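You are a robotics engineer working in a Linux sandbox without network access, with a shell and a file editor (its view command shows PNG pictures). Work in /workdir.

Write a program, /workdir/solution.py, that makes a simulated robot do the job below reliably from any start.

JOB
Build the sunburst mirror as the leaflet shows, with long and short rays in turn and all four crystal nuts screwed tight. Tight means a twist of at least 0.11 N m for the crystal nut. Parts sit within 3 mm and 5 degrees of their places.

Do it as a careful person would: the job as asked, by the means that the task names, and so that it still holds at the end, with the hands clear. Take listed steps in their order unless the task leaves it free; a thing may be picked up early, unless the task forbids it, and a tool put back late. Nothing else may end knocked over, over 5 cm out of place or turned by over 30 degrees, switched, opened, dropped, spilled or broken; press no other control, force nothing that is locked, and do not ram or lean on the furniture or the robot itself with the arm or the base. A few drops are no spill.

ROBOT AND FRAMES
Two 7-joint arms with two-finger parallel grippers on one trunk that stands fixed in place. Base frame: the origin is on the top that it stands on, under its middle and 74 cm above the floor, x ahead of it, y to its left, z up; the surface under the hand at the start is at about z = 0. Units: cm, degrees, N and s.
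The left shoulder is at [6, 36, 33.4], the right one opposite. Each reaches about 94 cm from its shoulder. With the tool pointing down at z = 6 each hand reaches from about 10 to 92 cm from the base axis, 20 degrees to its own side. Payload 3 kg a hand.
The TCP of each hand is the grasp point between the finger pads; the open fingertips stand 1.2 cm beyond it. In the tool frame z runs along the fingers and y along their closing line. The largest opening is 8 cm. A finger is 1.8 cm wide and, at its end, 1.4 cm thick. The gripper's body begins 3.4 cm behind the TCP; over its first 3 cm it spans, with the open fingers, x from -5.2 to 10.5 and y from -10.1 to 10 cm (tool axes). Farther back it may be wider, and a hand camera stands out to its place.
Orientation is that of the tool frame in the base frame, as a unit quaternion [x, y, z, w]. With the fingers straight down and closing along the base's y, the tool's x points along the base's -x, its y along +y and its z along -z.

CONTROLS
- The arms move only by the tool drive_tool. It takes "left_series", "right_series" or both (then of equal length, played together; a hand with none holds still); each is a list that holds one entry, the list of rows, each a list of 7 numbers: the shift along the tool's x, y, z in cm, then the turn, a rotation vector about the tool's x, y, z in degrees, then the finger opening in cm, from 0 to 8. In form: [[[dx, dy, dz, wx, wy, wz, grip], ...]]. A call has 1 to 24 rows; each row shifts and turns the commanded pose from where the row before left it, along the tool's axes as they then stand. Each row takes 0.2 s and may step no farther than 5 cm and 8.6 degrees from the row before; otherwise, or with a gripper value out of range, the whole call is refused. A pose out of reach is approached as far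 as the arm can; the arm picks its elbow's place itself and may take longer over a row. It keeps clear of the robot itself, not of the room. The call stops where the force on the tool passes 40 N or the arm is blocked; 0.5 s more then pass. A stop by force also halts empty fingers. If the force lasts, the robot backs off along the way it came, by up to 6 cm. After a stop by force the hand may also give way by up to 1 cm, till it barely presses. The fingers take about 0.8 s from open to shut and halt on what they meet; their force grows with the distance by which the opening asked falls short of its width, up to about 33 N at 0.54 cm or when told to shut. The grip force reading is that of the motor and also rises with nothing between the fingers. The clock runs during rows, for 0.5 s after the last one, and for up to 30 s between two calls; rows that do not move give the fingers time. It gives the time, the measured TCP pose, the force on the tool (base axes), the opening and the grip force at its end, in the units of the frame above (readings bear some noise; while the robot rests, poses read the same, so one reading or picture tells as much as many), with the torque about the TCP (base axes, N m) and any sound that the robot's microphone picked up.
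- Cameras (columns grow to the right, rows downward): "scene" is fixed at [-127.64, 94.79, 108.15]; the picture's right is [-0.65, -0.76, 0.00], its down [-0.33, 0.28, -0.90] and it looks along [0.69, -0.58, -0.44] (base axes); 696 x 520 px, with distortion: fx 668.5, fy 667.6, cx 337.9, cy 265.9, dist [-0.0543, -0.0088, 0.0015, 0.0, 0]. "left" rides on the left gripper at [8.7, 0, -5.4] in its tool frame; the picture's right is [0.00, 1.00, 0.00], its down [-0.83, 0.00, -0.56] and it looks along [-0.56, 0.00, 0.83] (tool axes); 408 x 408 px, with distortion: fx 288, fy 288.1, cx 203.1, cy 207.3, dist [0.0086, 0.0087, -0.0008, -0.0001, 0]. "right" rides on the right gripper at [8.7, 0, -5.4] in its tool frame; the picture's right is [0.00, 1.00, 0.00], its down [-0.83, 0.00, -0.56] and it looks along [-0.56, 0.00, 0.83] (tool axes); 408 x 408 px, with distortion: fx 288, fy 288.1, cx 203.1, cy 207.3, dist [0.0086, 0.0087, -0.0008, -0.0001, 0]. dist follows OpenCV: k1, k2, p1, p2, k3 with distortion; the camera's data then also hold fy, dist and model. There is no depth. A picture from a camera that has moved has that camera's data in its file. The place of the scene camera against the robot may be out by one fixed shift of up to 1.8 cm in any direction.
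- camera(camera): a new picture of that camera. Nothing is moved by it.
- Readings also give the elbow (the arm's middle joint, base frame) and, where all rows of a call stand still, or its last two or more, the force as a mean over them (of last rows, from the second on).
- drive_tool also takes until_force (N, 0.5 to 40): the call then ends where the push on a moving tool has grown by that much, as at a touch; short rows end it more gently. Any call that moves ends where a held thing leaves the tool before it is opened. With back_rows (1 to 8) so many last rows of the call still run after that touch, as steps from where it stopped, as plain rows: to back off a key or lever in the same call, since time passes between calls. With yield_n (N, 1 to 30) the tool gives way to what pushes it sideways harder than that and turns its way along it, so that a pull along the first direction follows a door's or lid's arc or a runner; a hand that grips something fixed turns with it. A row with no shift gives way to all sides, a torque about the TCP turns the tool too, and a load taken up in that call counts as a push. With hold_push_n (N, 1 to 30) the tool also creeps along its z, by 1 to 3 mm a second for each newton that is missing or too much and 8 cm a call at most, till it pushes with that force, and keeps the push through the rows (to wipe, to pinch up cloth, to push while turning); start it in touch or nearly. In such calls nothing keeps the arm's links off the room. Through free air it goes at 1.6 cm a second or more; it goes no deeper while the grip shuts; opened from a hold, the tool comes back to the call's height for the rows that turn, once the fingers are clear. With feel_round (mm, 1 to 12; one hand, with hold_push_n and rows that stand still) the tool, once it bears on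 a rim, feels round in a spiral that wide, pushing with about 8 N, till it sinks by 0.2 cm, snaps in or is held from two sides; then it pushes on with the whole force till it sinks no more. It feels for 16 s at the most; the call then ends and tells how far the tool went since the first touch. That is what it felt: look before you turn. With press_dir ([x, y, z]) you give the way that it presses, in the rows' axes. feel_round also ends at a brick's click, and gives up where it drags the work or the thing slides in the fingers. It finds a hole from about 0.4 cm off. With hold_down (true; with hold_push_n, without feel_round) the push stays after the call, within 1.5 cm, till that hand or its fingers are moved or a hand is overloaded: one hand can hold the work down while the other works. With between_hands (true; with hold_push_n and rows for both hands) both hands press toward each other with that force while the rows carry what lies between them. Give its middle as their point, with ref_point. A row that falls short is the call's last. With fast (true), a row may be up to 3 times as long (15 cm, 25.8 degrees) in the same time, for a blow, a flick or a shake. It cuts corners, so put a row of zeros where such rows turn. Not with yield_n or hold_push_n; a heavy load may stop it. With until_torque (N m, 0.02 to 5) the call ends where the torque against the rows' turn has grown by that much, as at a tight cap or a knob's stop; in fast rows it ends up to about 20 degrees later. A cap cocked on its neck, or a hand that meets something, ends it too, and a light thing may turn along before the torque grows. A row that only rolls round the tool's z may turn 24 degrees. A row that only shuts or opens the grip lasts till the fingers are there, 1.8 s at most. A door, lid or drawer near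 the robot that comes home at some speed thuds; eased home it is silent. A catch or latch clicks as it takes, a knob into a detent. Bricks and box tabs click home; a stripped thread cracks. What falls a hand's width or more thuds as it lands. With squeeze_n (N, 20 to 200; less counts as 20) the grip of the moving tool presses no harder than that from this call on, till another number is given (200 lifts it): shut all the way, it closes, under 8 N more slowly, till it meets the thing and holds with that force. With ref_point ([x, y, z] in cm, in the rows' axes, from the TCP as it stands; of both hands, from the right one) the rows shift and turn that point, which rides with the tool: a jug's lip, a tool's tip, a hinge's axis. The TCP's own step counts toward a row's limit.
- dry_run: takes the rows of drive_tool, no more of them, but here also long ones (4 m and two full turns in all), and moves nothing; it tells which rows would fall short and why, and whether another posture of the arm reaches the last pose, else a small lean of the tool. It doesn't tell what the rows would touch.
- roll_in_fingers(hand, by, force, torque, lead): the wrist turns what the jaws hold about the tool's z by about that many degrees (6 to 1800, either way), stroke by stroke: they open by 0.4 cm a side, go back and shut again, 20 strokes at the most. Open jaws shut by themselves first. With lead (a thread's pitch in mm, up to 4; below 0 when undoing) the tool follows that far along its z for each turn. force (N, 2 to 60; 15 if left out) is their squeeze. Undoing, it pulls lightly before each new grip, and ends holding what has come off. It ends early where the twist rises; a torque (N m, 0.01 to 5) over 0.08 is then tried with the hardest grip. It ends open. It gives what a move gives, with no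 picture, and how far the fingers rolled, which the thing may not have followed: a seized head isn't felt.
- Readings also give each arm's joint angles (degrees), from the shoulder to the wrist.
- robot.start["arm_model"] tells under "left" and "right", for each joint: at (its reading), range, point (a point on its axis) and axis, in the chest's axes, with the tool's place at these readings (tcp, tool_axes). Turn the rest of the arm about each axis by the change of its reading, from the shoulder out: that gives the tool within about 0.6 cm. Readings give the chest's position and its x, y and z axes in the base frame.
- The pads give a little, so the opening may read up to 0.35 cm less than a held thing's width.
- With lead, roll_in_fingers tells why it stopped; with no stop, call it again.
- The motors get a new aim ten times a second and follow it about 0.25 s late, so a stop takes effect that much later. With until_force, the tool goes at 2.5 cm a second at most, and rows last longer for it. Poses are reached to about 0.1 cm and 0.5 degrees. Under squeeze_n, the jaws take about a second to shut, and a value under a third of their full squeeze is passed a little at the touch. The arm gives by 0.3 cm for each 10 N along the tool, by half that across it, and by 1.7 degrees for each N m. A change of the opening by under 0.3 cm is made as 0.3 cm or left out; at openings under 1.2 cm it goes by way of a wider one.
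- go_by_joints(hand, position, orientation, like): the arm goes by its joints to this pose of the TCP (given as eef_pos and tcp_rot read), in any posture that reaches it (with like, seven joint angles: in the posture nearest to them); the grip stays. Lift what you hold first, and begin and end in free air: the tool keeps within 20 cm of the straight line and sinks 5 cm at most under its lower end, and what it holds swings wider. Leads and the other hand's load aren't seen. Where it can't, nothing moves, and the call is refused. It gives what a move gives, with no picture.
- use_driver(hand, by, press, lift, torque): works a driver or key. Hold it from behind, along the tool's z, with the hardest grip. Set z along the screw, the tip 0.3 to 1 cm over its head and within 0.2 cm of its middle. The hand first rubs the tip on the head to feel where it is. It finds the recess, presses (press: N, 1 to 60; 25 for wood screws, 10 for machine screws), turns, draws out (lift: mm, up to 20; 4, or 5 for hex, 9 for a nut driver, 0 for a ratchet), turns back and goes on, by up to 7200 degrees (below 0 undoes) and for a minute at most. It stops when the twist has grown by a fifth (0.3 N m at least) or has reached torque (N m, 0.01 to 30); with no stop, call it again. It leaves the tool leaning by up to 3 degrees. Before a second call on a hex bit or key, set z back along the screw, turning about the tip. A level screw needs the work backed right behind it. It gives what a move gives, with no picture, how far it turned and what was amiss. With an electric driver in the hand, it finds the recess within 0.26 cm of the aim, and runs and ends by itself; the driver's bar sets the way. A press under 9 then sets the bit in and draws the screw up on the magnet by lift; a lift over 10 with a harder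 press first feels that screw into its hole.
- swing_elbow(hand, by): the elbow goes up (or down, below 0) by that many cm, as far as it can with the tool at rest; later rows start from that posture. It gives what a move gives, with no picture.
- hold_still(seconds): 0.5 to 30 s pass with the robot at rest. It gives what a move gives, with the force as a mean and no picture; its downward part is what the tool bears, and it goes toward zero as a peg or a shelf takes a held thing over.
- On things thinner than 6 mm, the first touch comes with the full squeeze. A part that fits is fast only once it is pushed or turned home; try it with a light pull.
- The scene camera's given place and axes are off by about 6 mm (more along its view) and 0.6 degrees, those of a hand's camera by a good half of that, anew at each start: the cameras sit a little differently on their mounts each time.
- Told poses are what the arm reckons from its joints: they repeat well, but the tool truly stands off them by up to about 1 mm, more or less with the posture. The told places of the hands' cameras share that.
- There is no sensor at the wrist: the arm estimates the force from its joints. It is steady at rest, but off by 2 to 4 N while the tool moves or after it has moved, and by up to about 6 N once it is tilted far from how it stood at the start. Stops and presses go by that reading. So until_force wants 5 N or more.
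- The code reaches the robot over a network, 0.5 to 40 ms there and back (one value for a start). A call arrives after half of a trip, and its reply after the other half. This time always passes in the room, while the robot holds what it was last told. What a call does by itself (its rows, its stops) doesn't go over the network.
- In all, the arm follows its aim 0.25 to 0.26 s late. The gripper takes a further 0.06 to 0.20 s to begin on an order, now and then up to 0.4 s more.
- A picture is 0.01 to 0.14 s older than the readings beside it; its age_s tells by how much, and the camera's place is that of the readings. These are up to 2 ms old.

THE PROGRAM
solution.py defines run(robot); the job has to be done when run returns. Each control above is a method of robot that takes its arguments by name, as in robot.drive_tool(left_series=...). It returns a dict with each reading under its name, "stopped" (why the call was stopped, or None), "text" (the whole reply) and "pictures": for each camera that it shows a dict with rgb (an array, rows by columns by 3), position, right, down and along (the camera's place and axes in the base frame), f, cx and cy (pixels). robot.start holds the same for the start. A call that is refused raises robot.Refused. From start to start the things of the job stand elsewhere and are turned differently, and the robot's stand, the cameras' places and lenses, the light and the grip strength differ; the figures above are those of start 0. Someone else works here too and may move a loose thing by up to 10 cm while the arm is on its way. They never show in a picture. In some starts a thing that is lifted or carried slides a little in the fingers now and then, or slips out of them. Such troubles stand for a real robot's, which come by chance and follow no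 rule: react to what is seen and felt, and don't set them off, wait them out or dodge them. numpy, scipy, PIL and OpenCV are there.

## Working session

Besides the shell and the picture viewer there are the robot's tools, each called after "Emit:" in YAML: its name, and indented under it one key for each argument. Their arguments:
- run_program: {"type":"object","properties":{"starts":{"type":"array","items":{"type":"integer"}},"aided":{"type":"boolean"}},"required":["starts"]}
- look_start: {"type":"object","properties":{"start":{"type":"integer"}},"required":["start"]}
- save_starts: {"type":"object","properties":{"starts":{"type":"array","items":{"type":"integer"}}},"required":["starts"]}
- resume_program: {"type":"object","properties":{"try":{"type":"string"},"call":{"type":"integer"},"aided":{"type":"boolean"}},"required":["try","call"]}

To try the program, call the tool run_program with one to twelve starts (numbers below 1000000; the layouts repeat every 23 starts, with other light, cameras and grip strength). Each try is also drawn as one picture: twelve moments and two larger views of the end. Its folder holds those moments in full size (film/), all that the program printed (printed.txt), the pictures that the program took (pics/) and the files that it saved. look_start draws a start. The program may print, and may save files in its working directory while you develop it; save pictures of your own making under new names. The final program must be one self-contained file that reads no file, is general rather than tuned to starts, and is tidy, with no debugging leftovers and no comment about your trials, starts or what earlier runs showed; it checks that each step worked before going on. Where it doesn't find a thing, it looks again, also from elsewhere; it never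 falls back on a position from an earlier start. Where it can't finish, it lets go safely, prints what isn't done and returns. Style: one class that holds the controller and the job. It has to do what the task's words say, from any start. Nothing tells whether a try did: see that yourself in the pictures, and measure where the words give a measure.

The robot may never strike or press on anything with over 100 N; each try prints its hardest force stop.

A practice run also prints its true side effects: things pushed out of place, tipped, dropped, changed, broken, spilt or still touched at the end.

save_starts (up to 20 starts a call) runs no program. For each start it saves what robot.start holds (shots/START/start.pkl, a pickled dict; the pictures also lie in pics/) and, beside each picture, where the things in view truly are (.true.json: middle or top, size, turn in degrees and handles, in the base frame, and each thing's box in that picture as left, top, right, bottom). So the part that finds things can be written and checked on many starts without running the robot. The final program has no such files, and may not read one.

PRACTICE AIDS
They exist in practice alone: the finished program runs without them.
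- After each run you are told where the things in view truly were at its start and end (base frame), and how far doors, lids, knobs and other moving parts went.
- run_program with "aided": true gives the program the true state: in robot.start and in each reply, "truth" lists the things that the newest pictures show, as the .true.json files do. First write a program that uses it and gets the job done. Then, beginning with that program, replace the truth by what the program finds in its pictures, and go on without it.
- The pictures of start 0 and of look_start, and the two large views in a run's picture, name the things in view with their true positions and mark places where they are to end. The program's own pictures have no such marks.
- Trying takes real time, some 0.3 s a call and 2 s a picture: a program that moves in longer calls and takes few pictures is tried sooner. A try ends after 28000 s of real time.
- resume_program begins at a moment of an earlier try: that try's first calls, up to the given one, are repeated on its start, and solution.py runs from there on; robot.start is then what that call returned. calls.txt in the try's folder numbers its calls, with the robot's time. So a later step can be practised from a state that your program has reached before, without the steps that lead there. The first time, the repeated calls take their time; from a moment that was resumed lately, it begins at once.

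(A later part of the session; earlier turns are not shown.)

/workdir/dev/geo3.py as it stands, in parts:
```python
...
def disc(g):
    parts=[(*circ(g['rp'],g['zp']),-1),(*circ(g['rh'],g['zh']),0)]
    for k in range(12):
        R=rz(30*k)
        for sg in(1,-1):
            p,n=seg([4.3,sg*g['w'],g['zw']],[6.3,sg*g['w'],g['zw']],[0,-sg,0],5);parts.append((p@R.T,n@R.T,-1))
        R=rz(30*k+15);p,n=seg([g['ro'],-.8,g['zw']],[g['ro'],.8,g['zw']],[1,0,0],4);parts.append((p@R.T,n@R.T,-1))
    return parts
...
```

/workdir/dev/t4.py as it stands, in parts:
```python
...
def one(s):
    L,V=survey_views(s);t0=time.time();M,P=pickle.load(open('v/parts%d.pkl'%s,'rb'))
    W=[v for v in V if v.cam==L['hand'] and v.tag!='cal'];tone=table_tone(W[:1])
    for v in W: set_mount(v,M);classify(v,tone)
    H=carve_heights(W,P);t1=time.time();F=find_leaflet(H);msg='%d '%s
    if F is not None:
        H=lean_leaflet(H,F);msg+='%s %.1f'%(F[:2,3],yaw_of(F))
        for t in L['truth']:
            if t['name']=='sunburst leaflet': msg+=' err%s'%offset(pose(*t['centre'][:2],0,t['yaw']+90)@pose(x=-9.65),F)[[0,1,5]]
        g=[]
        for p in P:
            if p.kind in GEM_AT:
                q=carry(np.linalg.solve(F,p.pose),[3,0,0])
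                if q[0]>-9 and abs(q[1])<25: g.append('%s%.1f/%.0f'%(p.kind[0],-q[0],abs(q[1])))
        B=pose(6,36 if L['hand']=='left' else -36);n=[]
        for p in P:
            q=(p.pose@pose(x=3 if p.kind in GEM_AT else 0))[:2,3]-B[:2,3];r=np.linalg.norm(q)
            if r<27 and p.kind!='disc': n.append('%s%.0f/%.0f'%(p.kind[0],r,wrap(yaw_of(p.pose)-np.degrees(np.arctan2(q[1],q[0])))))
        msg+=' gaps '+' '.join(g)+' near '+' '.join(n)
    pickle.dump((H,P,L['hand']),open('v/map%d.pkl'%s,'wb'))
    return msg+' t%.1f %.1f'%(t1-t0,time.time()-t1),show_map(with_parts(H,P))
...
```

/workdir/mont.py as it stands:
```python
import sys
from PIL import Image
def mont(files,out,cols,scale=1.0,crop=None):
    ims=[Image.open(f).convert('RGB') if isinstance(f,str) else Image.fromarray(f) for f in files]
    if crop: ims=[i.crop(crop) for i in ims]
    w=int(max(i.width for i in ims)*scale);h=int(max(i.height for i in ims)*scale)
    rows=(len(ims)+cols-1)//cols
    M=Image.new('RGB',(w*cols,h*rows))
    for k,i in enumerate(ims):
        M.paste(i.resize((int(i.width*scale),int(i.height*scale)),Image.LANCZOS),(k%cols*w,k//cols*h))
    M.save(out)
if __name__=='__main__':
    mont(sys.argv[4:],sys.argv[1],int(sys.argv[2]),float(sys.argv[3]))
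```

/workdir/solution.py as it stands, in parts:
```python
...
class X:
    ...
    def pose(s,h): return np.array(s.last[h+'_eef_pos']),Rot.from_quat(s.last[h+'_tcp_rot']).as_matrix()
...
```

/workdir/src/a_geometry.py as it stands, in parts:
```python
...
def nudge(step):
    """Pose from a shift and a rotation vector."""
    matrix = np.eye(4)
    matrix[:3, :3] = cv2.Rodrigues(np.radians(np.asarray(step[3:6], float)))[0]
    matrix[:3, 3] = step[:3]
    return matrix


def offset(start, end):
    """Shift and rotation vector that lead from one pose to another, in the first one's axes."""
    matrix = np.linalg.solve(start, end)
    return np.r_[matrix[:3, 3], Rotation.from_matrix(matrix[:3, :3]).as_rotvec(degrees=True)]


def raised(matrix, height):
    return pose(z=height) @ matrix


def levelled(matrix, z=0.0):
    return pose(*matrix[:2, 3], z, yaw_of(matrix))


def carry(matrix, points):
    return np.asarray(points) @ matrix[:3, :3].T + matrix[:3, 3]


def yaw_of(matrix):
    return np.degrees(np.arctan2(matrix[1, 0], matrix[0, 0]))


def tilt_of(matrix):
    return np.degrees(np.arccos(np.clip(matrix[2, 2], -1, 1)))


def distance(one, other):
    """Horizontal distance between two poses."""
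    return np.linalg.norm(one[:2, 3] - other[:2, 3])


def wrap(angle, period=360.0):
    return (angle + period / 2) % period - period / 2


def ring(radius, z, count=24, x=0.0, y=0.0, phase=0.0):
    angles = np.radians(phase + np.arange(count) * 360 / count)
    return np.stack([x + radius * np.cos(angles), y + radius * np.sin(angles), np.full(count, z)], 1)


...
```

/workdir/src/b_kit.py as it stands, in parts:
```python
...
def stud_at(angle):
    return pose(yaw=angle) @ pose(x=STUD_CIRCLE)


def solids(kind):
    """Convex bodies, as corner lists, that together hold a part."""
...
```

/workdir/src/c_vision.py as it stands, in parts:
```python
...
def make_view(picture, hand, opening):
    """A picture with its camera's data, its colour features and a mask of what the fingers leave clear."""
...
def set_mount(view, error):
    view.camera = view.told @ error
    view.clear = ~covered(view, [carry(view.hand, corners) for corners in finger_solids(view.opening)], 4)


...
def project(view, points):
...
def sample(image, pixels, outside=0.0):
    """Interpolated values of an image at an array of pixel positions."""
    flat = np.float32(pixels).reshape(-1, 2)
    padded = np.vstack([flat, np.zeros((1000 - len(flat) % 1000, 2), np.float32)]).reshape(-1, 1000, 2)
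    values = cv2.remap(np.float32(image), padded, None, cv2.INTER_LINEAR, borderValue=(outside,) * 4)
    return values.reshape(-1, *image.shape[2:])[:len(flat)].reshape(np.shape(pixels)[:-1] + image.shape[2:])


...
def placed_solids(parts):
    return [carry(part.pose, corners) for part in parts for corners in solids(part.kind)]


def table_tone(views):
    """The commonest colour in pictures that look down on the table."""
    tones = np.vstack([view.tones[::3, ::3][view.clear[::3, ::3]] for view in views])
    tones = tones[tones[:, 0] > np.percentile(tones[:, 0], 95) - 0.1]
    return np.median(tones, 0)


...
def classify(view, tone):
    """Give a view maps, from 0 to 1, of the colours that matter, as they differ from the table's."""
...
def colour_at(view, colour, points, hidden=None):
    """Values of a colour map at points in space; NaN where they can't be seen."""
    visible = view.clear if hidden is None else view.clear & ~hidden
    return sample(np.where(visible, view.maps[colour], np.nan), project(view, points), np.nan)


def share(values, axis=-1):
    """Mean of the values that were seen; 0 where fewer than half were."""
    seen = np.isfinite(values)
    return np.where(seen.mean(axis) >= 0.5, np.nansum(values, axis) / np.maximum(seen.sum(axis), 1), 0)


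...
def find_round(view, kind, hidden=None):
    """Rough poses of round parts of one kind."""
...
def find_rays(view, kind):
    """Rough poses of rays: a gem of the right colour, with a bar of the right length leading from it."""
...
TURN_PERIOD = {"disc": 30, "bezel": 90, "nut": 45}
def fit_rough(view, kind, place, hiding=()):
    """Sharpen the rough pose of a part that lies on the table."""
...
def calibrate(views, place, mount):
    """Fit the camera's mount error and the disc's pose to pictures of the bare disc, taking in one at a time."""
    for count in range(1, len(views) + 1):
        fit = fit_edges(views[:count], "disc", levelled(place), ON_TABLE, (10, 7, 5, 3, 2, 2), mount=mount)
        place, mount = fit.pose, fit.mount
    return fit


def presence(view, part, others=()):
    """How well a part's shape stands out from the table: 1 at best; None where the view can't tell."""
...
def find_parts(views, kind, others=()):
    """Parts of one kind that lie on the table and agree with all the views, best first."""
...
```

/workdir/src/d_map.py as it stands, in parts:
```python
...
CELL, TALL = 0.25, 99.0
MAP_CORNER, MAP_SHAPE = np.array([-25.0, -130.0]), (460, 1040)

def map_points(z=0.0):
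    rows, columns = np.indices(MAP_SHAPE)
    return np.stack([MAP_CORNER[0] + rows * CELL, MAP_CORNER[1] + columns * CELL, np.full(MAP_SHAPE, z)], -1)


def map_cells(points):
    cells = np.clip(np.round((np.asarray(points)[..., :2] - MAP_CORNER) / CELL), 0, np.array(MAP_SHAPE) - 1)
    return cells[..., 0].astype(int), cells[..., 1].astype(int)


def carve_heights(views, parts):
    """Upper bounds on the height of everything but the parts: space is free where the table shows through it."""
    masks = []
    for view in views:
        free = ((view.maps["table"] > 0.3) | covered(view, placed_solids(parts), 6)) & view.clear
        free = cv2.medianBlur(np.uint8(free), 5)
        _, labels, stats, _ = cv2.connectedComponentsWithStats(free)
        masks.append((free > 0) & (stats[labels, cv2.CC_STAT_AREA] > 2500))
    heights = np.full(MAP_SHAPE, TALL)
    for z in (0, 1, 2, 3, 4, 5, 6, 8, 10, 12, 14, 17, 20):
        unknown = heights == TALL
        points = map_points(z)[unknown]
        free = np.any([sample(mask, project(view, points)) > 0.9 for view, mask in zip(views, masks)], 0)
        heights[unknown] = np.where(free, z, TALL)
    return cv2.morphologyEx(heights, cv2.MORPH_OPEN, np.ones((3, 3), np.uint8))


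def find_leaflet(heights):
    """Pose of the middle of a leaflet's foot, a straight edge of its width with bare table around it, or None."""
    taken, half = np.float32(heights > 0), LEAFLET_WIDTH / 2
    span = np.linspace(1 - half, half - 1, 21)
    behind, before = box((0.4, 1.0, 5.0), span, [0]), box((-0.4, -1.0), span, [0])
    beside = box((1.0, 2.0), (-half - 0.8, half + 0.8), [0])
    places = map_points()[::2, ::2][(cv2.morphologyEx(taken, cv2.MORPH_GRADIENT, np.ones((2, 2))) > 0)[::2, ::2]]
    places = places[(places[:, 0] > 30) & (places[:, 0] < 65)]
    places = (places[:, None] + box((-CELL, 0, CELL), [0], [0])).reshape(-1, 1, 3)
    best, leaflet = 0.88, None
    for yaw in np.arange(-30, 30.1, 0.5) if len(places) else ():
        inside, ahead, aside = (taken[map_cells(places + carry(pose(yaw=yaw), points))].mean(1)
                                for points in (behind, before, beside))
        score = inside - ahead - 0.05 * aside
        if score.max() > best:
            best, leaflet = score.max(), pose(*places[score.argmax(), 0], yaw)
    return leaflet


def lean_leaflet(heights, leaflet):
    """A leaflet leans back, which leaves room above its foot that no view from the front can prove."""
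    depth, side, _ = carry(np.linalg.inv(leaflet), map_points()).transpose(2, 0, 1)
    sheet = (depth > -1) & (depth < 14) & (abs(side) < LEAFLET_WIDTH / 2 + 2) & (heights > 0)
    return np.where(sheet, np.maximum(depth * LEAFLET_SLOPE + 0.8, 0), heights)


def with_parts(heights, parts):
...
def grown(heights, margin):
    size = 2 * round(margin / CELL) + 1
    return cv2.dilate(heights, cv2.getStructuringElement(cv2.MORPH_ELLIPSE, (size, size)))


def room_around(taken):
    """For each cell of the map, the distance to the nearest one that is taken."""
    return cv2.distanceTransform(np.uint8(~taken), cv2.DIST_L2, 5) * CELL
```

View /workdir/v/a.png

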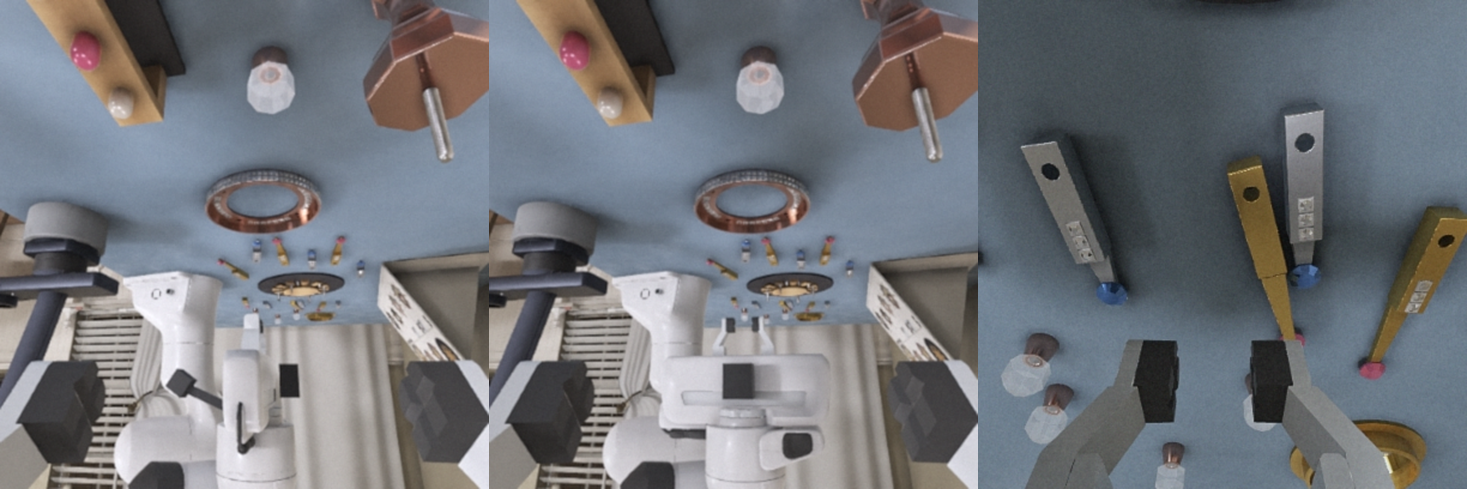

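```bash
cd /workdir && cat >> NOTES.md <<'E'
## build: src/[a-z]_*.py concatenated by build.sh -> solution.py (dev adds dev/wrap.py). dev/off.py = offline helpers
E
python - <<'E'
s=open('src/d_map.py').read()
a=s.index('def find_leaflet');b=s.index('def lean_leaflet')
s=s[:a]+'''def find_leaflets(heights):
    """Poses of the middles of the leaflets' feet: straight edges of their width with bare table before them."""
    taken, half = np.float32(heights > 0), LEAFLET_WIDTH / 2
    span = np.linspace(1 - half, half - 1, 21)
    behind, before = box((0.8, 2.0, 5.0), span, [0]), box((-0.8, -1.6), span, [0])
    beside = box((1.0, 2.0), (-half - 0.8, half + 0.8), [0])
    border = map_points()[cv2.morphologyEx(taken, cv2.MORPH_GRADIENT, np.ones((2, 2))) > 0]
    border = border[(border[:, 0] > 30) & (border[:, 0] < 65)]
    candidates = []
    for yaw in range(-30, 31, 2):
        inside, ahead, aside = (taken[map_cells(border[:, None] + carry(pose(yaw=yaw), points))].mean(1)
                                for points in (behind, before, beside))
        score = inside - ahead - 0.05 * aside
        candidates += [(score[index], yaw, border[index]) for index in np.flatnonzero(score > 0.88)]
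    leaflets = []
    for _, yaw, middle in sorted(candidates, key=lambda candidate: -candidate[0]):
        foot = pose(*middle, yaw)
        if all(distance(foot, other) > half for other in leaflets):
            edge = carry(np.linalg.inv(foot), border)
            edge = edge[(abs(edge[:, 0]) < 1.2) & (abs(edge[:, 1]) < half - 3)]
            slope, depth = np.polyfit(edge[:, 1], edge[:, 0], 1)
            leaflets.append(foot @ pose(x=depth - CELL / 2, yaw=-np.degrees(slope)))
    return leaflets


'''+s[b:]
s=s.replace('''    return cv2.morphologyEx(heights, cv2.MORPH_OPEN, np.ones((3, 3), np.uint8))
''','''    heights = cv2.morphologyEx(heights, cv2.MORPH_OPEN, np.ones((3, 3), np.uint8))
    for leaflet in find_leaflets(heights):
        heights = lean_leaflet(heights, leaflet)
    heights[np.linalg.norm(map_points() - MAST, axis=-1) < MAST_RADIUS] = TALL
    return heights
''').replace('''MAP_CORNER, MAP_SHAPE''','''MAST, MAST_RADIUS = np.array([-2.0, 0.0, 0.0]), 10.0
MAP_CORNER, MAP_SHAPE''',1)
open('src/d_map.py','w').write(s)
s=open('dev/t4.py').read()
s=s.replace("F=find_leaflet(H);","F=([f for f in find_leaflets(H) if f[1,3]<60]+[None])[0];").replace("H=lean_leaflet(H,F);","")
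open('dev/t4.py','w').write(s)
s=open('src/c_vision.py').read()
s+='''
def orient_disc(views, place, fitted):
    """Of the twelve turns that fit the disc's slots, the one that also fits its studs and the rays in it."""
    scores = []
    for turn in range(0, 360, 30):
        turned = place @ pose(yaw=turn)
        feet = carry(turned, ring(STUD_CIRCLE, WEDGE_TOP + 0.2, 4, phase=STUD_ANGLES[0]))
        score = 3 * np.mean([np.median(sample(view.tones[..., 0], project(view, feet))) for view in views])
        for ray in (part for part in fitted if part.kind in GEM_AT):
            gem = carry(turned @ ray.seat, ring(0.45, 0.8, 8, x=GEM_AT[ray.kind]))
            score += max(share(colour_at(view, GEM_COLOUR[ray.kind], gem)) for view in views)
        scores.append(score)
    return place @ pose(yaw=30 * np.argmax(scores))

'''
open('src/c_vision.py','w').write(s)
E
cat > src/e_arm.py <<'E'

# ------------------------------------------------------------------- the arm

WRIST_STRETCH = 17.0    # how much farther than its last joint the hand turns when the elbow helps


def arm_model(start, side):
    model, chest = start["arm_model"][side], pose(*start["chest position"])
    chest[:3, :3] = np.array(start["chest axes"]).T
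    axes = np.array(model["axis"]) @ chest[:3, :3].T
    axes /= np.linalg.norm(axes, axis=1, keepdims=True)
    tool = pose(*model["tcp"])
    tool[:3, :3] = np.array(model["tool_axes"]).T
    points = carry(chest, model["point"])
    return SimpleNamespace(at=np.array(model["at"]), limits=np.array(model["range"]), points=points, axes=axes,
                           hand=chest @ tool @ HAND_TO_TOOL, base=pose(*points[0, :2]), sense=np.sign(axes[0, 2]))


def forward(arm, joints):
    """The hand's pose and the joints' points and axes."""
    turn, shift, points, axes = np.eye(3), np.zeros(3), [], []
    for point, axis, angle in zip(arm.points, arm.axes, np.radians(joints - arm.at)):
        points.append(turn @ point + shift)
        axes.append(turn @ axis)
        turn = turn @ cv2.Rodrigues(axis * angle)[0]
        shift = points[-1] - turn @ point
    hand = np.eye(4)
    hand[:3, :3], hand[:3, 3] = turn @ arm.hand[:3, :3], turn @ arm.hand[:3, 3] + shift
    return hand, np.array(points), np.array(axes)


def polar(arm, hand):
    """A hand's pose as (radius, bearing, z, yaw against the bearing, pitch, roll) about the arm's base."""
    x, y, z = hand[:3, 3] - arm.base[:3, 3]
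    yaw, pitch, roll = Rotation.from_matrix(hand[:3, :3]).as_euler("ZYX", degrees=True)
    bearing, middle = np.degrees(np.arctan2(y, x)), -arm.sense * arm.limits[6].mean()
    return np.array([np.hypot(x, y), bearing, z, middle + wrap(yaw - bearing - middle), pitch, roll])


def from_polar(arm, radius, bearing, z, yaw=0.0, pitch=0.0, roll=0.0):
    return arm.base @ pose(yaw=bearing) @ pose(radius, 0, z, yaw, pitch, roll)


def solve_joints(arm, hand):
    """Joint angles with the elbow upright that bring the hand to a pose, or None."""
    radius, bearing, _, yaw, _, _ = polar(arm, hand)
    joints = np.array([arm.sense * bearing, radius - 20, 0, np.clip(200 - 1.5 * radius, 60, 165), 0, 35,
                       -arm.sense * yaw])
    for _ in range(25):
        reached, points, axes = forward(arm, joints)
        miss = np.r_[hand[:3, 3] - reached[:3, 3], 20 * cv2.Rodrigues(hand[:3, :3] @ reached[:3, :3].T)[0][:, 0]]
        if np.linalg.norm(miss) < 0.02:
            slack = np.array([-3, -3, 0, 0, -3, -3, WRIST_STRETCH + 1])
            return joints if (abs(joints - arm.limits.mean(1)) <= np.ptp(arm.limits, axis=1) / 2 + slack).all() else None
        slopes = np.vstack([np.cross(axes, reached[:3, 3] - points).T, 20 * axes.T]) * [1, 1, 0, 1, 1, 1, 1]
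        step = np.degrees(slopes.T @ np.linalg.solve(slopes @ slopes.T + 0.5 * np.eye(6), miss))
        joints = joints + step * min(1, 25 / abs(step).max())
    return None


def hand_points(opening):
    """Points on the outside of the hand."""
    fingers = box((-0.9, 0, 0.9), opening / 2 + np.array([0, 0.7, 1.4]), [-1.2])
    shanks = box((-1.0, 1.0), [opening / 2 + 2.6], [2.5])
    return np.vstack([fingers, fingers * [1, -1, 1], shanks, shanks * [1, -1, 1],
                      box((-3.0, 0, 3.0), np.linspace(-10, 10, 11), (3.5, 9.5)),
                      box((-10.5, -8.5, -6.5, 5.2), (-2.2, 0, 2.2), (3.5, 8.5)),
                      ring(5.5, 13, 8), ring(9, 17, 12), ring(9, 28, 12)])


def underside(kind):
    """Points on the bottom of a part."""
    if kind in GEM_AT:
        return box(np.linspace(RAY_START, GEM_AT[kind] + 0.8, 12), (-0.7, 0.7), [0])
    radius = max(abs(corners[:, 0]).max() for corners in solids(kind))
    return np.vstack([ring(radius, 0, 8 + 4 * round(radius)), ring(radius / 2, 0, 12)])


def straight(start, end, step=1.0):
    """Poses along a straight move, without its start."""
    change = offset(start, end)
    count = int(max(np.linalg.norm(change[:3]) / step, np.linalg.norm(change[3:]) / (4 * step))) + 1
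    return [start @ nudge(change * (index + 1) / count) for index in range(count)]


def swing(arm, stops):
    """Poses along a move round the arm's base through polar stops, without its start."""
    path = []
    for start, end in zip(stops, stops[1:]):
        size = abs(end - start) * [1, max(start[0], end[0]) / 57, 1, 0.3, 0.3, 0.3]
        if size.max() > 1e-6:
            path += [from_polar(arm, *stop) for stop in np.linspace(start, end, int(np.linalg.norm(size)) + 2)[1:]]
    return path

E
cat > src/f_job.py <<'E'

# ------------------------------------------------------------------- the job

APPROACH_OPENING = {"long ray": 2.4, "short ray": 2.4, "mirror": 1.4, "bezel": 1.5, "nut": 3.4, "disc": 2.0}
HELD_WIDTH = {"long ray": 1.32, "short ray": 1.32, "mirror": 0.35, "bezel": 0.4, "nut": 2.05, "disc": 0.45}
SURVEY = [(36, bearing, 31, 0, 27) for bearing in (-80, -48, -16, 16, 48, 78)] + [
    (52, bearing, 34, 0, 15) for bearing in (70, 42, 14, -14, -42, -68)]
WORK_ROOM, WORK_RADIUS = 18.5, (39.0, 58.0)
HOVER = 6.0


def grasps(kind):
    """Ways to hold a part, as (cost, the hand's pose in the part's frame)."""
    leans = [(pitch, 0) for pitch in (0, 12, 22, 32, -12)]
    if kind in GEM_AT:
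        spots = [pose(x=3.05, z=1.35)]
        leans += [(pitch, roll) for pitch in (0, 12, 22, 32) for roll in (-7, 7, -13, 13)]
    elif kind == "nut":
        spots = [pose(z=2.65, yaw=22.5 + angle) for angle in range(0, 360, 45)]
    else:
        radius, z, angles = {"mirror": ((RIM_INNER + RIM_OUTER) / 2, 1.85, range(0, 360, 30)),
                             "bezel": ((WALL_INNER + WALL_OUTER) / 2, 2.0, np.add(STUD_ANGLES, 45))}[kind]
        spots = [pose(yaw=angle) @ pose(radius, 0, z, side) for angle in angles for side in (90, -90)]
    options = []
    for spot, (pitch, roll) in itertools.product(spots, leans):
        lean = pose(pitch=pitch, roll=roll)
        sag = -1.2 - carry(lean, hand_points(APPROACH_OPENING[kind])[:18])[:, 2].min()
        options.append((abs(pitch) + 2.5 * abs(roll), raised(spot, sag) @ lean))
    return options


def seats(kind):
    """Where parts of a kind belong, as poses in the disc's frame."""
    if kind in GEM_AT:
        first = 0 if kind == "long ray" else 30
        return [pose(yaw=angle) @ pose(PIN_CIRCLE, 0, PLATE_TOP) for angle in range(first, 360, 60)]
    if kind == "mirror":
        return [pose(z=HUB_TOP, yaw=angle) for angle in range(0, 360, 15)]
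    if kind == "bezel":
        return [pose(z=HUB_TOP + FLANGE_TOP, yaw=angle) for angle in range(0, 360, 90)]
    return [raised(stud_at(angle), HUB_TOP + FLANGE_TOP + BEZEL_FLOOR) for angle in STUD_ANGLES]


class SunburstBuilder:
    """Drives the robot through the job and keeps track of where the parts are."""

    def __init__(self, robot):
        self.robot = robot
        self.reading = robot.start
        self.arms = {side: arm_model(robot.start, side) for side in ("left", "right")}
        self.side = "right"         # the working arm
        self.opening = 8.0          # what its fingers were last told
        self.mount = np.eye(4)      # its camera's true pose against the told one
        self.tone = None            # the table's colour in that camera
        self.ground = None          # heights of all that is no part of the kit
        self.disc = None
        self.spot = None            # where the disc is to stand for the work
        self.loose = []             # parts on the table
        self.fitted = []            # parts on the disc; .seat is their pose in its frame
        self.held = None            # the part in the hand; .grip is its pose in the hand's frame

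    # -------------------------------------------------------------- moving

    @property
    def arm(self):
        return self.arms[self.side]

    @property
    def hand(self):
        tool = pose(*self.reading[self.side + "_eef_pos"])
        tool[:3, :3] = Rotation.from_quat(self.reading[self.side + "_tcp_rot"]).as_matrix()
        return tool @ HAND_TO_TOOL

    @property
    def width(self):
        return self.reading[self.side + "_width"]

    def call(self, control, **arguments):
        self.reading = getattr(self.robot, control)(**arguments)

    def drive(self, path, stride=4.5, **options):
        """Run along a path of close poses. False if the move was stopped."""
        rows, last = [], self.hand
        for index, place in enumerate(path):
            ahead = offset(last, path[index + 1]) if index + 1 < len(path) else None
            if ahead is None or np.linalg.norm(ahead[:3]) > stride or np.linalg.norm(ahead[3:]) > 8.4:
                rows.append([*map(float, offset(last @ HAND_TO_TOOL, place @ HAND_TO_TOOL)), self.opening])
                last = place
        rows.append([0.0] * 6 + [self.opening])
        for first in range(0, len(rows), 24):
            self.call("drive_tool", **{self.side + "_series": [rows[first:first + 24]]}, **options)
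            if self.reading["stopped"]:
                return False
        return True

    def move(self, goal, stride=4.5, **options):
        return self.drive(straight(self.hand, goal, min(1.0, stride / 2)), stride, **options)

    def lower(self, goal, force=8.0):
        """Move gently to a pose. False if something was touched on the way."""
        return self.move(goal, 0.5, until_force=force)

    def set_fingers(self, opening):
        self.opening = float(opening)
        self.drive([self.hand])

    def jump(self, goal):
        """Go by the joints to a pose well above the table, with the elbow upright."""
        joints = solve_joints(self.arm, goal)
        self.call("go_by_joints", hand=self.side, position=goal[:3, 3].tolist(),
                  orientation=Rotation.from_matrix((goal @ HAND_TO_TOOL)[:3, :3]).as_quat().tolist(),
                  **({} if joints is None else {"like": joints.tolist()}))

    def assembly(self):
        for part in self.fitted:
            part.pose = self.disc.pose @ part.seat
        return [self.disc] + self.fitted

    def obstacles(self, without=()):
        parts = [part for part in self.loose + self.assembly() if not any(part is other for other in without)]
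        return np.maximum(grown(self.ground, 0.5), grown(with_parts(np.zeros(MAP_SHAPE), parts), 0.25))

    def is_free(self, path, heights, opening, cargo=()):
        """Whether the arm can take all poses of a path without its hand or cargo touching anything."""
        points = np.vstack([hand_points(opening), np.reshape(cargo, (-1, 3))])
        swept = np.array([carry(place, points) for place in path])
        below = heights[map_cells(swept)]
        if ((swept[..., 2] < below + 0.3) & (below > 0)).any() or swept[..., 2].min() < -0.1:
            return False
        return all(solve_joints(self.arm, place) is not None for place in path[::-5])

    def cargo(self):
        return carry(self.held.grip, underside(self.held.kind)) if self.held else ()

    def route(self, goal):
        """The lowest and shortest free way to a pose, or None."""
        start, end = polar(self.arm, self.hand), polar(self.arm, goal)
        wrist = -self.arm.sense * self.reading[self.side + "_joint angles"][6]
        start[3] = wrist + wrap(start[3] - wrist)
        heights = self.obstacles()
        for z, (near, far) in itertools.product((0, 6, 8, 11, 16, 24, 34), ((0, 99), (33, 99), (33, 44), (33, 36))):
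            vias = [np.r_[np.clip(stop[0], near, far), stop[1], max(stop[2], z), stop[3:]] for stop in (start, end)]
            path = swing(self.arm, [start, *vias, end]) or [goal]
            if self.is_free(path[min(2, len(path) - 1):], heights, self.width, self.cargo()):
                return path
        return None

    def travel(self, goal, opening=None):
        """Bring the hand to a pose in free air. False if it didn't get there."""
        if opening is not None:
            self.opening = float(opening)
        for _ in range(3):
            self.right_elbow()
            path = self.route(goal)
            if path is None or not self.drive(path):
                return False
            miss = offset(self.hand, goal)
            if np.linalg.norm(miss[:3]) < 0.4 and np.linalg.norm(miss[3:]) < 2:
                return True
        return False

    def right_elbow(self):
        """Undo a sideways swing of the elbow, if the hand's pose allows."""
        joints = solve_joints(self.arm, self.hand)
        if joints is not None and abs(self.reading[self.side + "_joint angles"][2]) > 30 and (
                abs(joints[6] - self.arm.limits[6].mean()) < np.ptp(self.arm.limits[6]) / 2 - 5):
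            self.call("swing_elbow", hand=self.side, by=30.0)

    # -------------------------------------------------------------- looking

    def look(self):
        view = make_view(self.robot.camera(camera=self.side)["pictures"][self.side], self.hand, self.width)
        set_mount(view, self.mount)
        classify(view, table_tone([view]) if self.tone is None else self.tone)
        return view

    def spot_disc(self, views):
        """The views that show the disc whole where it was last seen, each with the disc's rough pose."""
        sightings = [(view, place) for view in views for place in find_round(view, "disc")[:1]
                     if (presence(view, SimpleNamespace(kind="disc", pose=place)) or 0) > 0.35]
        return [(view, place) for view, place in sightings if distance(place, sightings[-1][1]) < 2.5]

    def choose_arm(self):
        """Find the disc from above. The arm nearest to it works, and the other is parked high up."""
        for self.side in self.arms:
            self.move(raised(self.hand, max(0, 32 - self.hand[2, 3])))
        for self.side in self.arms:
            self.jump(from_polar(self.arm, 34, 0, 45, 0, 25))
        for bearing, self.side in itertools.product((0, 45, -60), ("right", "left")):
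            if bearing:
                self.jump(from_polar(self.arm, 34, self.arm.sense * bearing, 45, 0, 25))
            sightings = self.spot_disc([self.look()])
            if bearing:
                self.jump(from_polar(self.arm, 34, 0, 45, 0, 25))
            if sightings:
                worker, self.side = sorted(self.arms, key=lambda side: distance(self.arms[side].base, sightings[0][1]))
                self.jump(from_polar(self.arm, 32, 0, 62, 0, 25))
                self.side = worker
                return
        raise RuntimeError("the backing disc was not found")

    def survey(self):
        """Look over the whole table: find the disc and the loose parts and map all else."""
        views = []
        for radius, bearing, *rest in SURVEY:
            self.jump(from_polar(self.arm, radius, self.arm.sense * bearing, *rest))
            self.call("hold_still", seconds=0.5)
            views.append(self.look())
        self.tone = table_tone(views)
        for view in views:
            classify(view, self.tone)
        sightings = self.spot_disc(views)
        if not sightings:
            raise RuntimeError("the backing disc was not found")
        seen_in = [view for view, _ in sightings]
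        fit = fit_rough(sightings[0][0], "disc", sightings[0][1])
        if self.disc is None:
            fit = calibrate(seen_in, fit.pose, self.mount)
            self.mount = fit.mount
            for view in views:
                set_mount(view, self.mount)
        self.disc = SimpleNamespace(kind="disc", pose=orient_disc(seen_in, levelled(fit.pose), self.fitted))
        self.loose = []
        self.add_missing(views)
        self.ground = carve_heights(views, self.loose + self.assembly())
        self.jump(from_polar(self.arm, 36, polar(self.arm, self.hand)[1], 31, 0, 27))

    def missing(self, kind):
        return KIT[kind] - sum(part.kind == kind for part in self.loose + self.fitted + [self.held] if part)

    def add_missing(self, views):
        for kind in KIT:
            if self.missing(kind):
                found = find_parts(views, kind, self.loose + self.assembly())
                self.loose += [part for part in found if part.quality + part.score > 1.5][:self.missing(kind)]

    def look_down_on(self, place, height, turn=0.0):
        """A view of a spot from above, or None if the hand can't get there."""
        radius, bearing = polar(self.arm, place)[:2]
        for pitch, back in itertools.product((25, 10, 35), (0, 6, -6, 12)):
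            goal = from_polar(self.arm, radius + 5 - back, bearing, height, turn, pitch)
            if self.is_free([goal], self.obstacles(), self.width, self.cargo()):
                return self.look() if self.travel(goal) else None
        return None

    def search(self, place):
        """Look around a spot for parts that are not where they were thought to be."""
        for height, turn in ((20, 0), (26, 40), (26, -40)):
            view = self.look_down_on(place, height, turn)
            if view is not None:
                self.track_disc(view)
                self.forget_absent(view)
                self.add_missing([view])
                if not any(map(self.missing, KIT)):
                    return

    def forget_absent(self, view):
        everything = self.loose + self.assembly()
        scores = [presence(view, part, [other for other in everything if other is not part]) for part in self.loose]
        self.loose = [part for part, score in zip(self.loose, scores) if score is None or score > 0.35]

    def track(self, view, part):
        """Measure a loose part that should be close to its known pose. False if it isn't there."""
        if part.kind in TURN_PERIOD or part.kind == "mirror":
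            starts = find_round(view, part.kind)
        else:
            starts = find_rays(view, part.kind)
        starts = [pose(*start[:3, 3], yaw_of(start if part.kind in GEM_AT else part.pose))
                  for start in starts if distance(start, part.pose) < 1.5]
        fit = max((fit_rough(view, part.kind, start) for start in starts + [part.pose]), key=lambda fit: fit.quality)
        if fit.quality < 0.65:
            return False
        period = TURN_PERIOD.get(part.kind, 360)
        part.pose = pose(*fit.pose[:2, 3], 0, yaw_of(part.pose) + wrap(yaw_of(fit.pose) - yaw_of(part.pose), period))
        return True

    def covers(self):
        """Bodies that stand in front of the disc's edges."""
        if self.held:
            self.held.pose = self.hand @ self.held.grip
        return placed_solids(self.assembly()[1:] + [self.held] * bool(self.held)) + placed_solids([self.disc])[2:]

    def track_disc(self, view):
        """Measure the disc where it should be. False if it isn't there or can't be seen."""
        fit = fit_edges([view], "disc", levelled(self.disc.pose), (0.4, 0.4, 0.1, 0.2, 0.2, 1.0), (8, 5, 3, 2, 2),
                        self.covers())
        if fit.quality < 0.7 or fit.count < 40:
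            return False
        self.disc.pose = fit.pose
        return True

    def find_disc(self):
        """Look for the disc around its last known place."""
        for height, turn in ((22, 0), (30, 30), (30, -30)):
            view = self.look_down_on(self.disc.pose, height, turn)
            for _, place in self.spot_disc([view] if view else []):
                self.disc.pose = orient_disc([view], levelled(fit_rough(view, "disc", place).pose), self.fitted)
                if self.track_disc(view):
                    return
        raise RuntimeError("the backing disc was lost from sight")

    def calibrate_close(self):
        """Calibrate the camera on the bare disc from all sides."""
        views, bearing = [], polar(self.arm, self.disc.pose)[1]
        for yaw, ahead, z, pitch in ((0, 3, 18, 28), (-80, 0, 10, 0), (0, 5, 6, 0), (80, 0, 10, 0), (160, 4, 7, 0)):
            goal = pose(*self.disc.pose[:2, 3], 0, bearing + self.arm.sense * yaw) @ pose(ahead, 0, z, 0, pitch)
            if self.travel(goal, 8):
                views.append(self.look())
        fit = calibrate(views, self.disc.pose, self.mount) if len(views) > 2 else None
        if fit is None or fit.quality < 0.85:
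            return False
        self.mount, self.disc.pose = fit.mount, levelled(fit.pose)
        return True

    # -------------------------------------------------------------- handling

    def choose_grasp(self, part, heights, upright=False):
        """The handiest free way to hold a part, as (cost, the hand's pose in its frame), or None."""
        wrist = polar(self.arm, self.hand)[3]
        options = [(cost + 0.05 * abs(polar(self.arm, part.pose @ grasp)[3] - wrist / 3), grasp)
                   for cost, grasp in grasps(part.kind) if not (upright and cost)]
        for cost, grasp in sorted(options, key=lambda option: option[0]):
            path = [part.pose @ grasp @ pose(z=height) for height in np.linspace(0, HOVER, 6)]
            if self.is_free(path, heights, APPROACH_OPENING[part.kind]):
                return cost, grasp
        return None

    def hover_over(self, part, goal, opening):
        """Go to a pose above a loose part and measure it. False if it has to be approached anew."""
        before = part.pose
        if not self.travel(goal, opening):
            return False
        if not self.track(self.look(), part):
            self.loose = [other for other in self.loose if other is not part]
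            self.search(before)
            return False
        return distance(before, part.pose) < 1.5 and abs(wrap(yaw_of(before) - yaw_of(part.pose))) < 25

    def pick(self, part):
        """Take a loose part and lift it. False if it isn't in the hand."""
        choice = self.choose_grasp(part, self.obstacles([part]))
        if choice is None:
            self.draw_out(part)
            return False
        grasp = choice[1]
        if not self.hover_over(part, part.pose @ grasp @ pose(z=HOVER), APPROACH_OPENING[part.kind]):
            return False
        goal = part.pose @ grasp
        if not (self.move(goal @ pose(z=2.2)) and self.lower(goal)):
            self.move(goal @ pose(z=HOVER))
            return False
        grip = np.linalg.solve(self.hand, part.pose)
        self.set_fingers(0)
        if abs(self.width - HELD_WIDTH[part.kind]) > 0.33:
            self.set_fingers(APPROACH_OPENING[part.kind])
            self.move(goal @ pose(z=HOVER))
            return False
        self.loose = [other for other in self.loose if other is not part]
        self.held, part.grip = part, np.linalg.inv(grasp)
        part.grip[[0, 2], 3] = grip[[0, 2], 3]
        if part.kind in GEM_AT:
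            part.grip = pose(*part.grip[:3, 3] * [1, 0, 1], pitch=-polar(self.arm, goal)[4])
        part.width = self.width
        self.move(goal @ pose(z=HOVER - 2), 2.0)
        return self.still_held()

    def still_held(self):
        """Whether the part is still between the fingers. If not, it is looked for."""
        if abs(self.width - self.held.width) < 0.6 * self.held.width:
            return True
        self.held, place = None, self.hand @ self.held.grip
        self.opening = 8.0
        self.move(self.hand @ pose(z=3))
        self.search(place)
        return False

    def keep_out(self):
        """The cells of the map that the disc needs: its way to the work spot and the room around that."""
        points, start = map_points()[..., :2], self.disc.pose[:2, 3]
        way = self.spot[:2, 3] - start
        along = np.clip((points - start) @ way / max(way @ way, 1e-6), 0, 1)
        reach = WORK_ROOM if self.fitted else PLATE_RADIUS + 2.5
        return ((np.linalg.norm(points - start - along[..., None] * way, axis=-1) < reach)
                | (np.linalg.norm(points - self.spot[:2, 3], axis=-1) < WORK_ROOM))

    def choose_parking(self, shun):
        """A free pose on the table for the held part, from which it is easy to take again, or None."""
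        part, heights = self.held, self.obstacles()
        room = room_around((heights > 0) | self.keep_out() | shun)
        outline_points, here = underside(part.kind), self.hand
        turns = (-50, -25, 0, 25, 50)
        options = []
        for radius, bearing, turn in itertools.product(np.arange(32, 70, 2.0), range(-100, 101, 2), turns):
            hand = from_polar(self.arm, radius, bearing, 0, turn)
            options.append((distance(hand, here) + 0.5 * distance(hand, self.spot) + 0.05 * abs(turn), hand))
        beneath = levelled(np.linalg.inv(levelled(np.linalg.inv(part.grip))))
        for _, hand in sorted(options, key=lambda option: option[0]):
            place = hand @ beneath
            if room[map_cells(carry(place, outline_points))].min() > 2.0:
                goal = place @ np.linalg.inv(part.grip)
                if (self.is_free([goal, raised(goal, 4)], grown(heights, 0.5), APPROACH_OPENING[part.kind])
                        and self.choose_grasp(SimpleNamespace(kind=part.kind, pose=place), heights, True)):
                    return place
        return None

    def park(self, shun=False):
        """Put the held part down on a free spot of the table."""
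        part, place = self.held, self.choose_parking(shun)
        if place is None:
            raise RuntimeError(f"there is no room to put down a {part.kind}")
        arrived = self.travel(raised(place, 3.6) @ np.linalg.inv(part.grip))
        if not self.still_held():
            return
        if not arrived:
            raise RuntimeError(f"the way is blocked for a {part.kind}")
        self.measure_held(self.look())
        self.move(raised(place, 1.0) @ np.linalg.inv(part.grip))
        self.lower(raised(place, -0.03) @ np.linalg.inv(part.grip), 6.0)
        if self.still_held():
            part.pose = place
            self.loose.append(part)
            self.release()

    def release(self):
        self.set_fingers(APPROACH_OPENING[self.held.kind])
        self.held = None
        self.move(raised(self.hand, HOVER - 1), 2.5)

    def measure_held(self, view):
        """Measure how the part sits in the fingers. False if it can't be made out."""
        part = self.held
        fit = fit_edges([view], part.kind, view.hand @ part.grip, (0.3, 0.3, 0.06, 1, 1, 2), (10, 6, 4, 2.5, 2))
        if fit.quality < 0.6:
            return False
        part.grip = np.linalg.solve(view.hand, fit.pose)
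        return True

    def draw_out(self, ray):
        """With a fingertip, draw a ray that can't be gripped to where it can."""
        if ray.kind not in GEM_AT:
            raise RuntimeError(f"the {ray.kind} can't be gripped where it lies")
        heights, others = self.obstacles([ray]), [part for part in self.loose if part is not ray]
        fixed, bearing = self.obstacles(self.loose), polar(self.arm, ray.pose @ pose(x=2.3))[1]
        touches = []
        for pitch, turn in itertools.product((10, -10, 22, -20, 32, 42), (0, -20, 20, -45, 45)):
            tip = pose(*carry(ray.pose, [2.3, 0, RAY_TOP]), bearing + turn, pitch)
            touch = tip @ pose(-0.9 * np.sign(pitch), 0, 1.2)
            if self.is_free([touch @ pose(z=height) for height in np.linspace(0, HOVER, 6)], heights, 0):
                touches.append(touch)
        plans = []
        for angle, length in itertools.product(range(0, 360, 15), range(3, 28, 3)):
            shift = carry(pose(yaw=angle), [length, 0, 0])
            swept = carry(ray.pose, underside(ray.kind)) + np.linspace(0.15, 1, 2 * length)[:, None, None] * shift
            if not fixed[map_cells(swept)].any():
                flat = swept.reshape(-1, 3)[::2]
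                blockers = [part for part in others if distance(part.pose, ray.pose) < length + 22 and np.linalg.norm(
                    (flat[:, None] - carry(part.pose, underside(part.kind)))[..., :2], axis=-1).min() < 1.0]
                plans.append((length + 20 * len(blockers), pose(*shift), swept, blockers))
        for _, shift, swept, blockers in sorted(plans, key=lambda plan: plan[0]):
            free = self.obstacles([ray] + blockers) if blockers else heights
            choice = self.choose_grasp(SimpleNamespace(kind=ray.kind, pose=shift @ ray.pose), grown(free, 0.75))
            touch = next((touch for touch in touches[:6] if choice and choice[0] < 26
                          and self.is_free(straight(touch, shift @ touch), free, 0)), None)
            if touch is None:
                continue
            if blockers:
                way = np.zeros(MAP_SHAPE)
                way[map_cells(swept)] = 1
                if self.pick(max(blockers, key=lambda part: distance(part.pose, ray.pose))):
                    self.park(grown(way, 3) > 0)
                return
            relative = np.linalg.solve(ray.pose, touch)
            if self.hover_over(ray, touch @ pose(z=HOVER), 0):
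                touch = ray.pose @ relative
                self.move(raised(touch, 0.6))
                self.lower(raised(touch, -0.3), 5.0)
                self.move(shift @ self.hand, 1.2)
                self.move(self.hand @ pose(z=HOVER))
                ray.pose = shift @ ray.pose
            return
        raise RuntimeError(f"a {ray.kind} lies where it can't be reached")

    # -------------------------------------------------------------- the disc

    def in_the_way(self):
        zone = self.keep_out()
        return [part for part in self.loose if zone[map_cells(carry(part.pose, underside(part.kind)))].any()]

    def suits(self, place, room, slack=0.0):
        return (WORK_RADIUS[0] - slack <= distance(place, self.arm.base) <= WORK_RADIUS[1] + slack
                and room[map_cells(place[:3, 3])] >= WORK_ROOM - slack)

    def choose_spot(self, room):
        """The spot with room for the whole sunburst that takes the least clearing and sliding."""
        start, best = self.disc.pose, (np.inf, None)
        least = min(room[map_cells(start[:3, 3])] - 0.5, WORK_ROOM - 2 if self.fitted else PLATE_RADIUS + 1)
        points = [carry(part.pose, underside(part.kind)) for part in self.loose]
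        for radius, bearing in itertools.product(np.arange(*WORK_RADIUS, 1.5), range(-90, 91, 2)):
            spot = levelled(from_polar(self.arm, radius + 0.5, bearing, 0))
            way = np.linspace(start[:3, 3], spot[:3, 3], 20)
            if self.suits(spot, room) and room[map_cells(way)].min() >= least:
                gaps = [np.linalg.norm(corners[:, None] - way, axis=-1).min(0) for corners in points]
                cost = (sum(gap[-1] < WORK_ROOM or gap.min() < PLATE_RADIUS + 2.5 for gap in gaps)
                        + 0.05 * distance(start, spot) - 0.3 * min(room[map_cells(spot[:3, 3])], WORK_ROOM + 2))
                best = min(best, (cost, spot), key=lambda option: option[0])
        if best[1] is None:
            raise RuntimeError("there is no room to build the mirror")
        return best[1]

    def slide_disc(self):
        """Pull the disc by its leading stud toward the work spot."""
        way = self.spot[:3, 3] - levelled(self.disc.pose)[:3, 3]
        heading = way / np.linalg.norm(way)
        heights = self.obstacles(self.assembly())
        studs = sorted(STUD_ANGLES, key=lambda angle: -(self.disc.pose @ stud_at(angle))[:3, 3] @ heading)
        for angle, pitch, turn in itertools.product(studs[:2], (0, 12, 22, 32), (0, 25, -25)):
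            stud = self.disc.pose @ stud_at(angle)
            lever = stud[:3, 3] - self.disc.pose[:3, 3]
            trailed = 1 - np.exp(-np.linalg.norm(way) / 14)
            lever = (1 - trailed) * lever / STUD_CIRCLE + trailed * heading
            end = self.spot[:3, 3] + STUD_CIRCLE * lever / np.linalg.norm(lever)
            yaw = polar(self.arm, stud)[1] + turn
            grasp, goal = (pose(*point[:2], STUD_TOP + 0.05, yaw, pitch) for point in (stud[:3, 3], end))
            if self.is_free(straight(grasp @ pose(z=HOVER), grasp) + straight(grasp, goal), heights, 2.0):
                break
        else:
            raise RuntimeError("the disc can't be slid to where there is room")
        if not (self.travel(grasp @ pose(z=HOVER), APPROACH_OPENING["disc"]) and self.track_disc(self.look())):
            return
        grasp[:2, 3] = (self.disc.pose @ stud_at(angle))[:2, 3]
        if self.move(grasp @ pose(z=2)) and self.lower(grasp):
            self.set_fingers(0)
            if self.width > 0.2:
                self.move(goal, 1.5)
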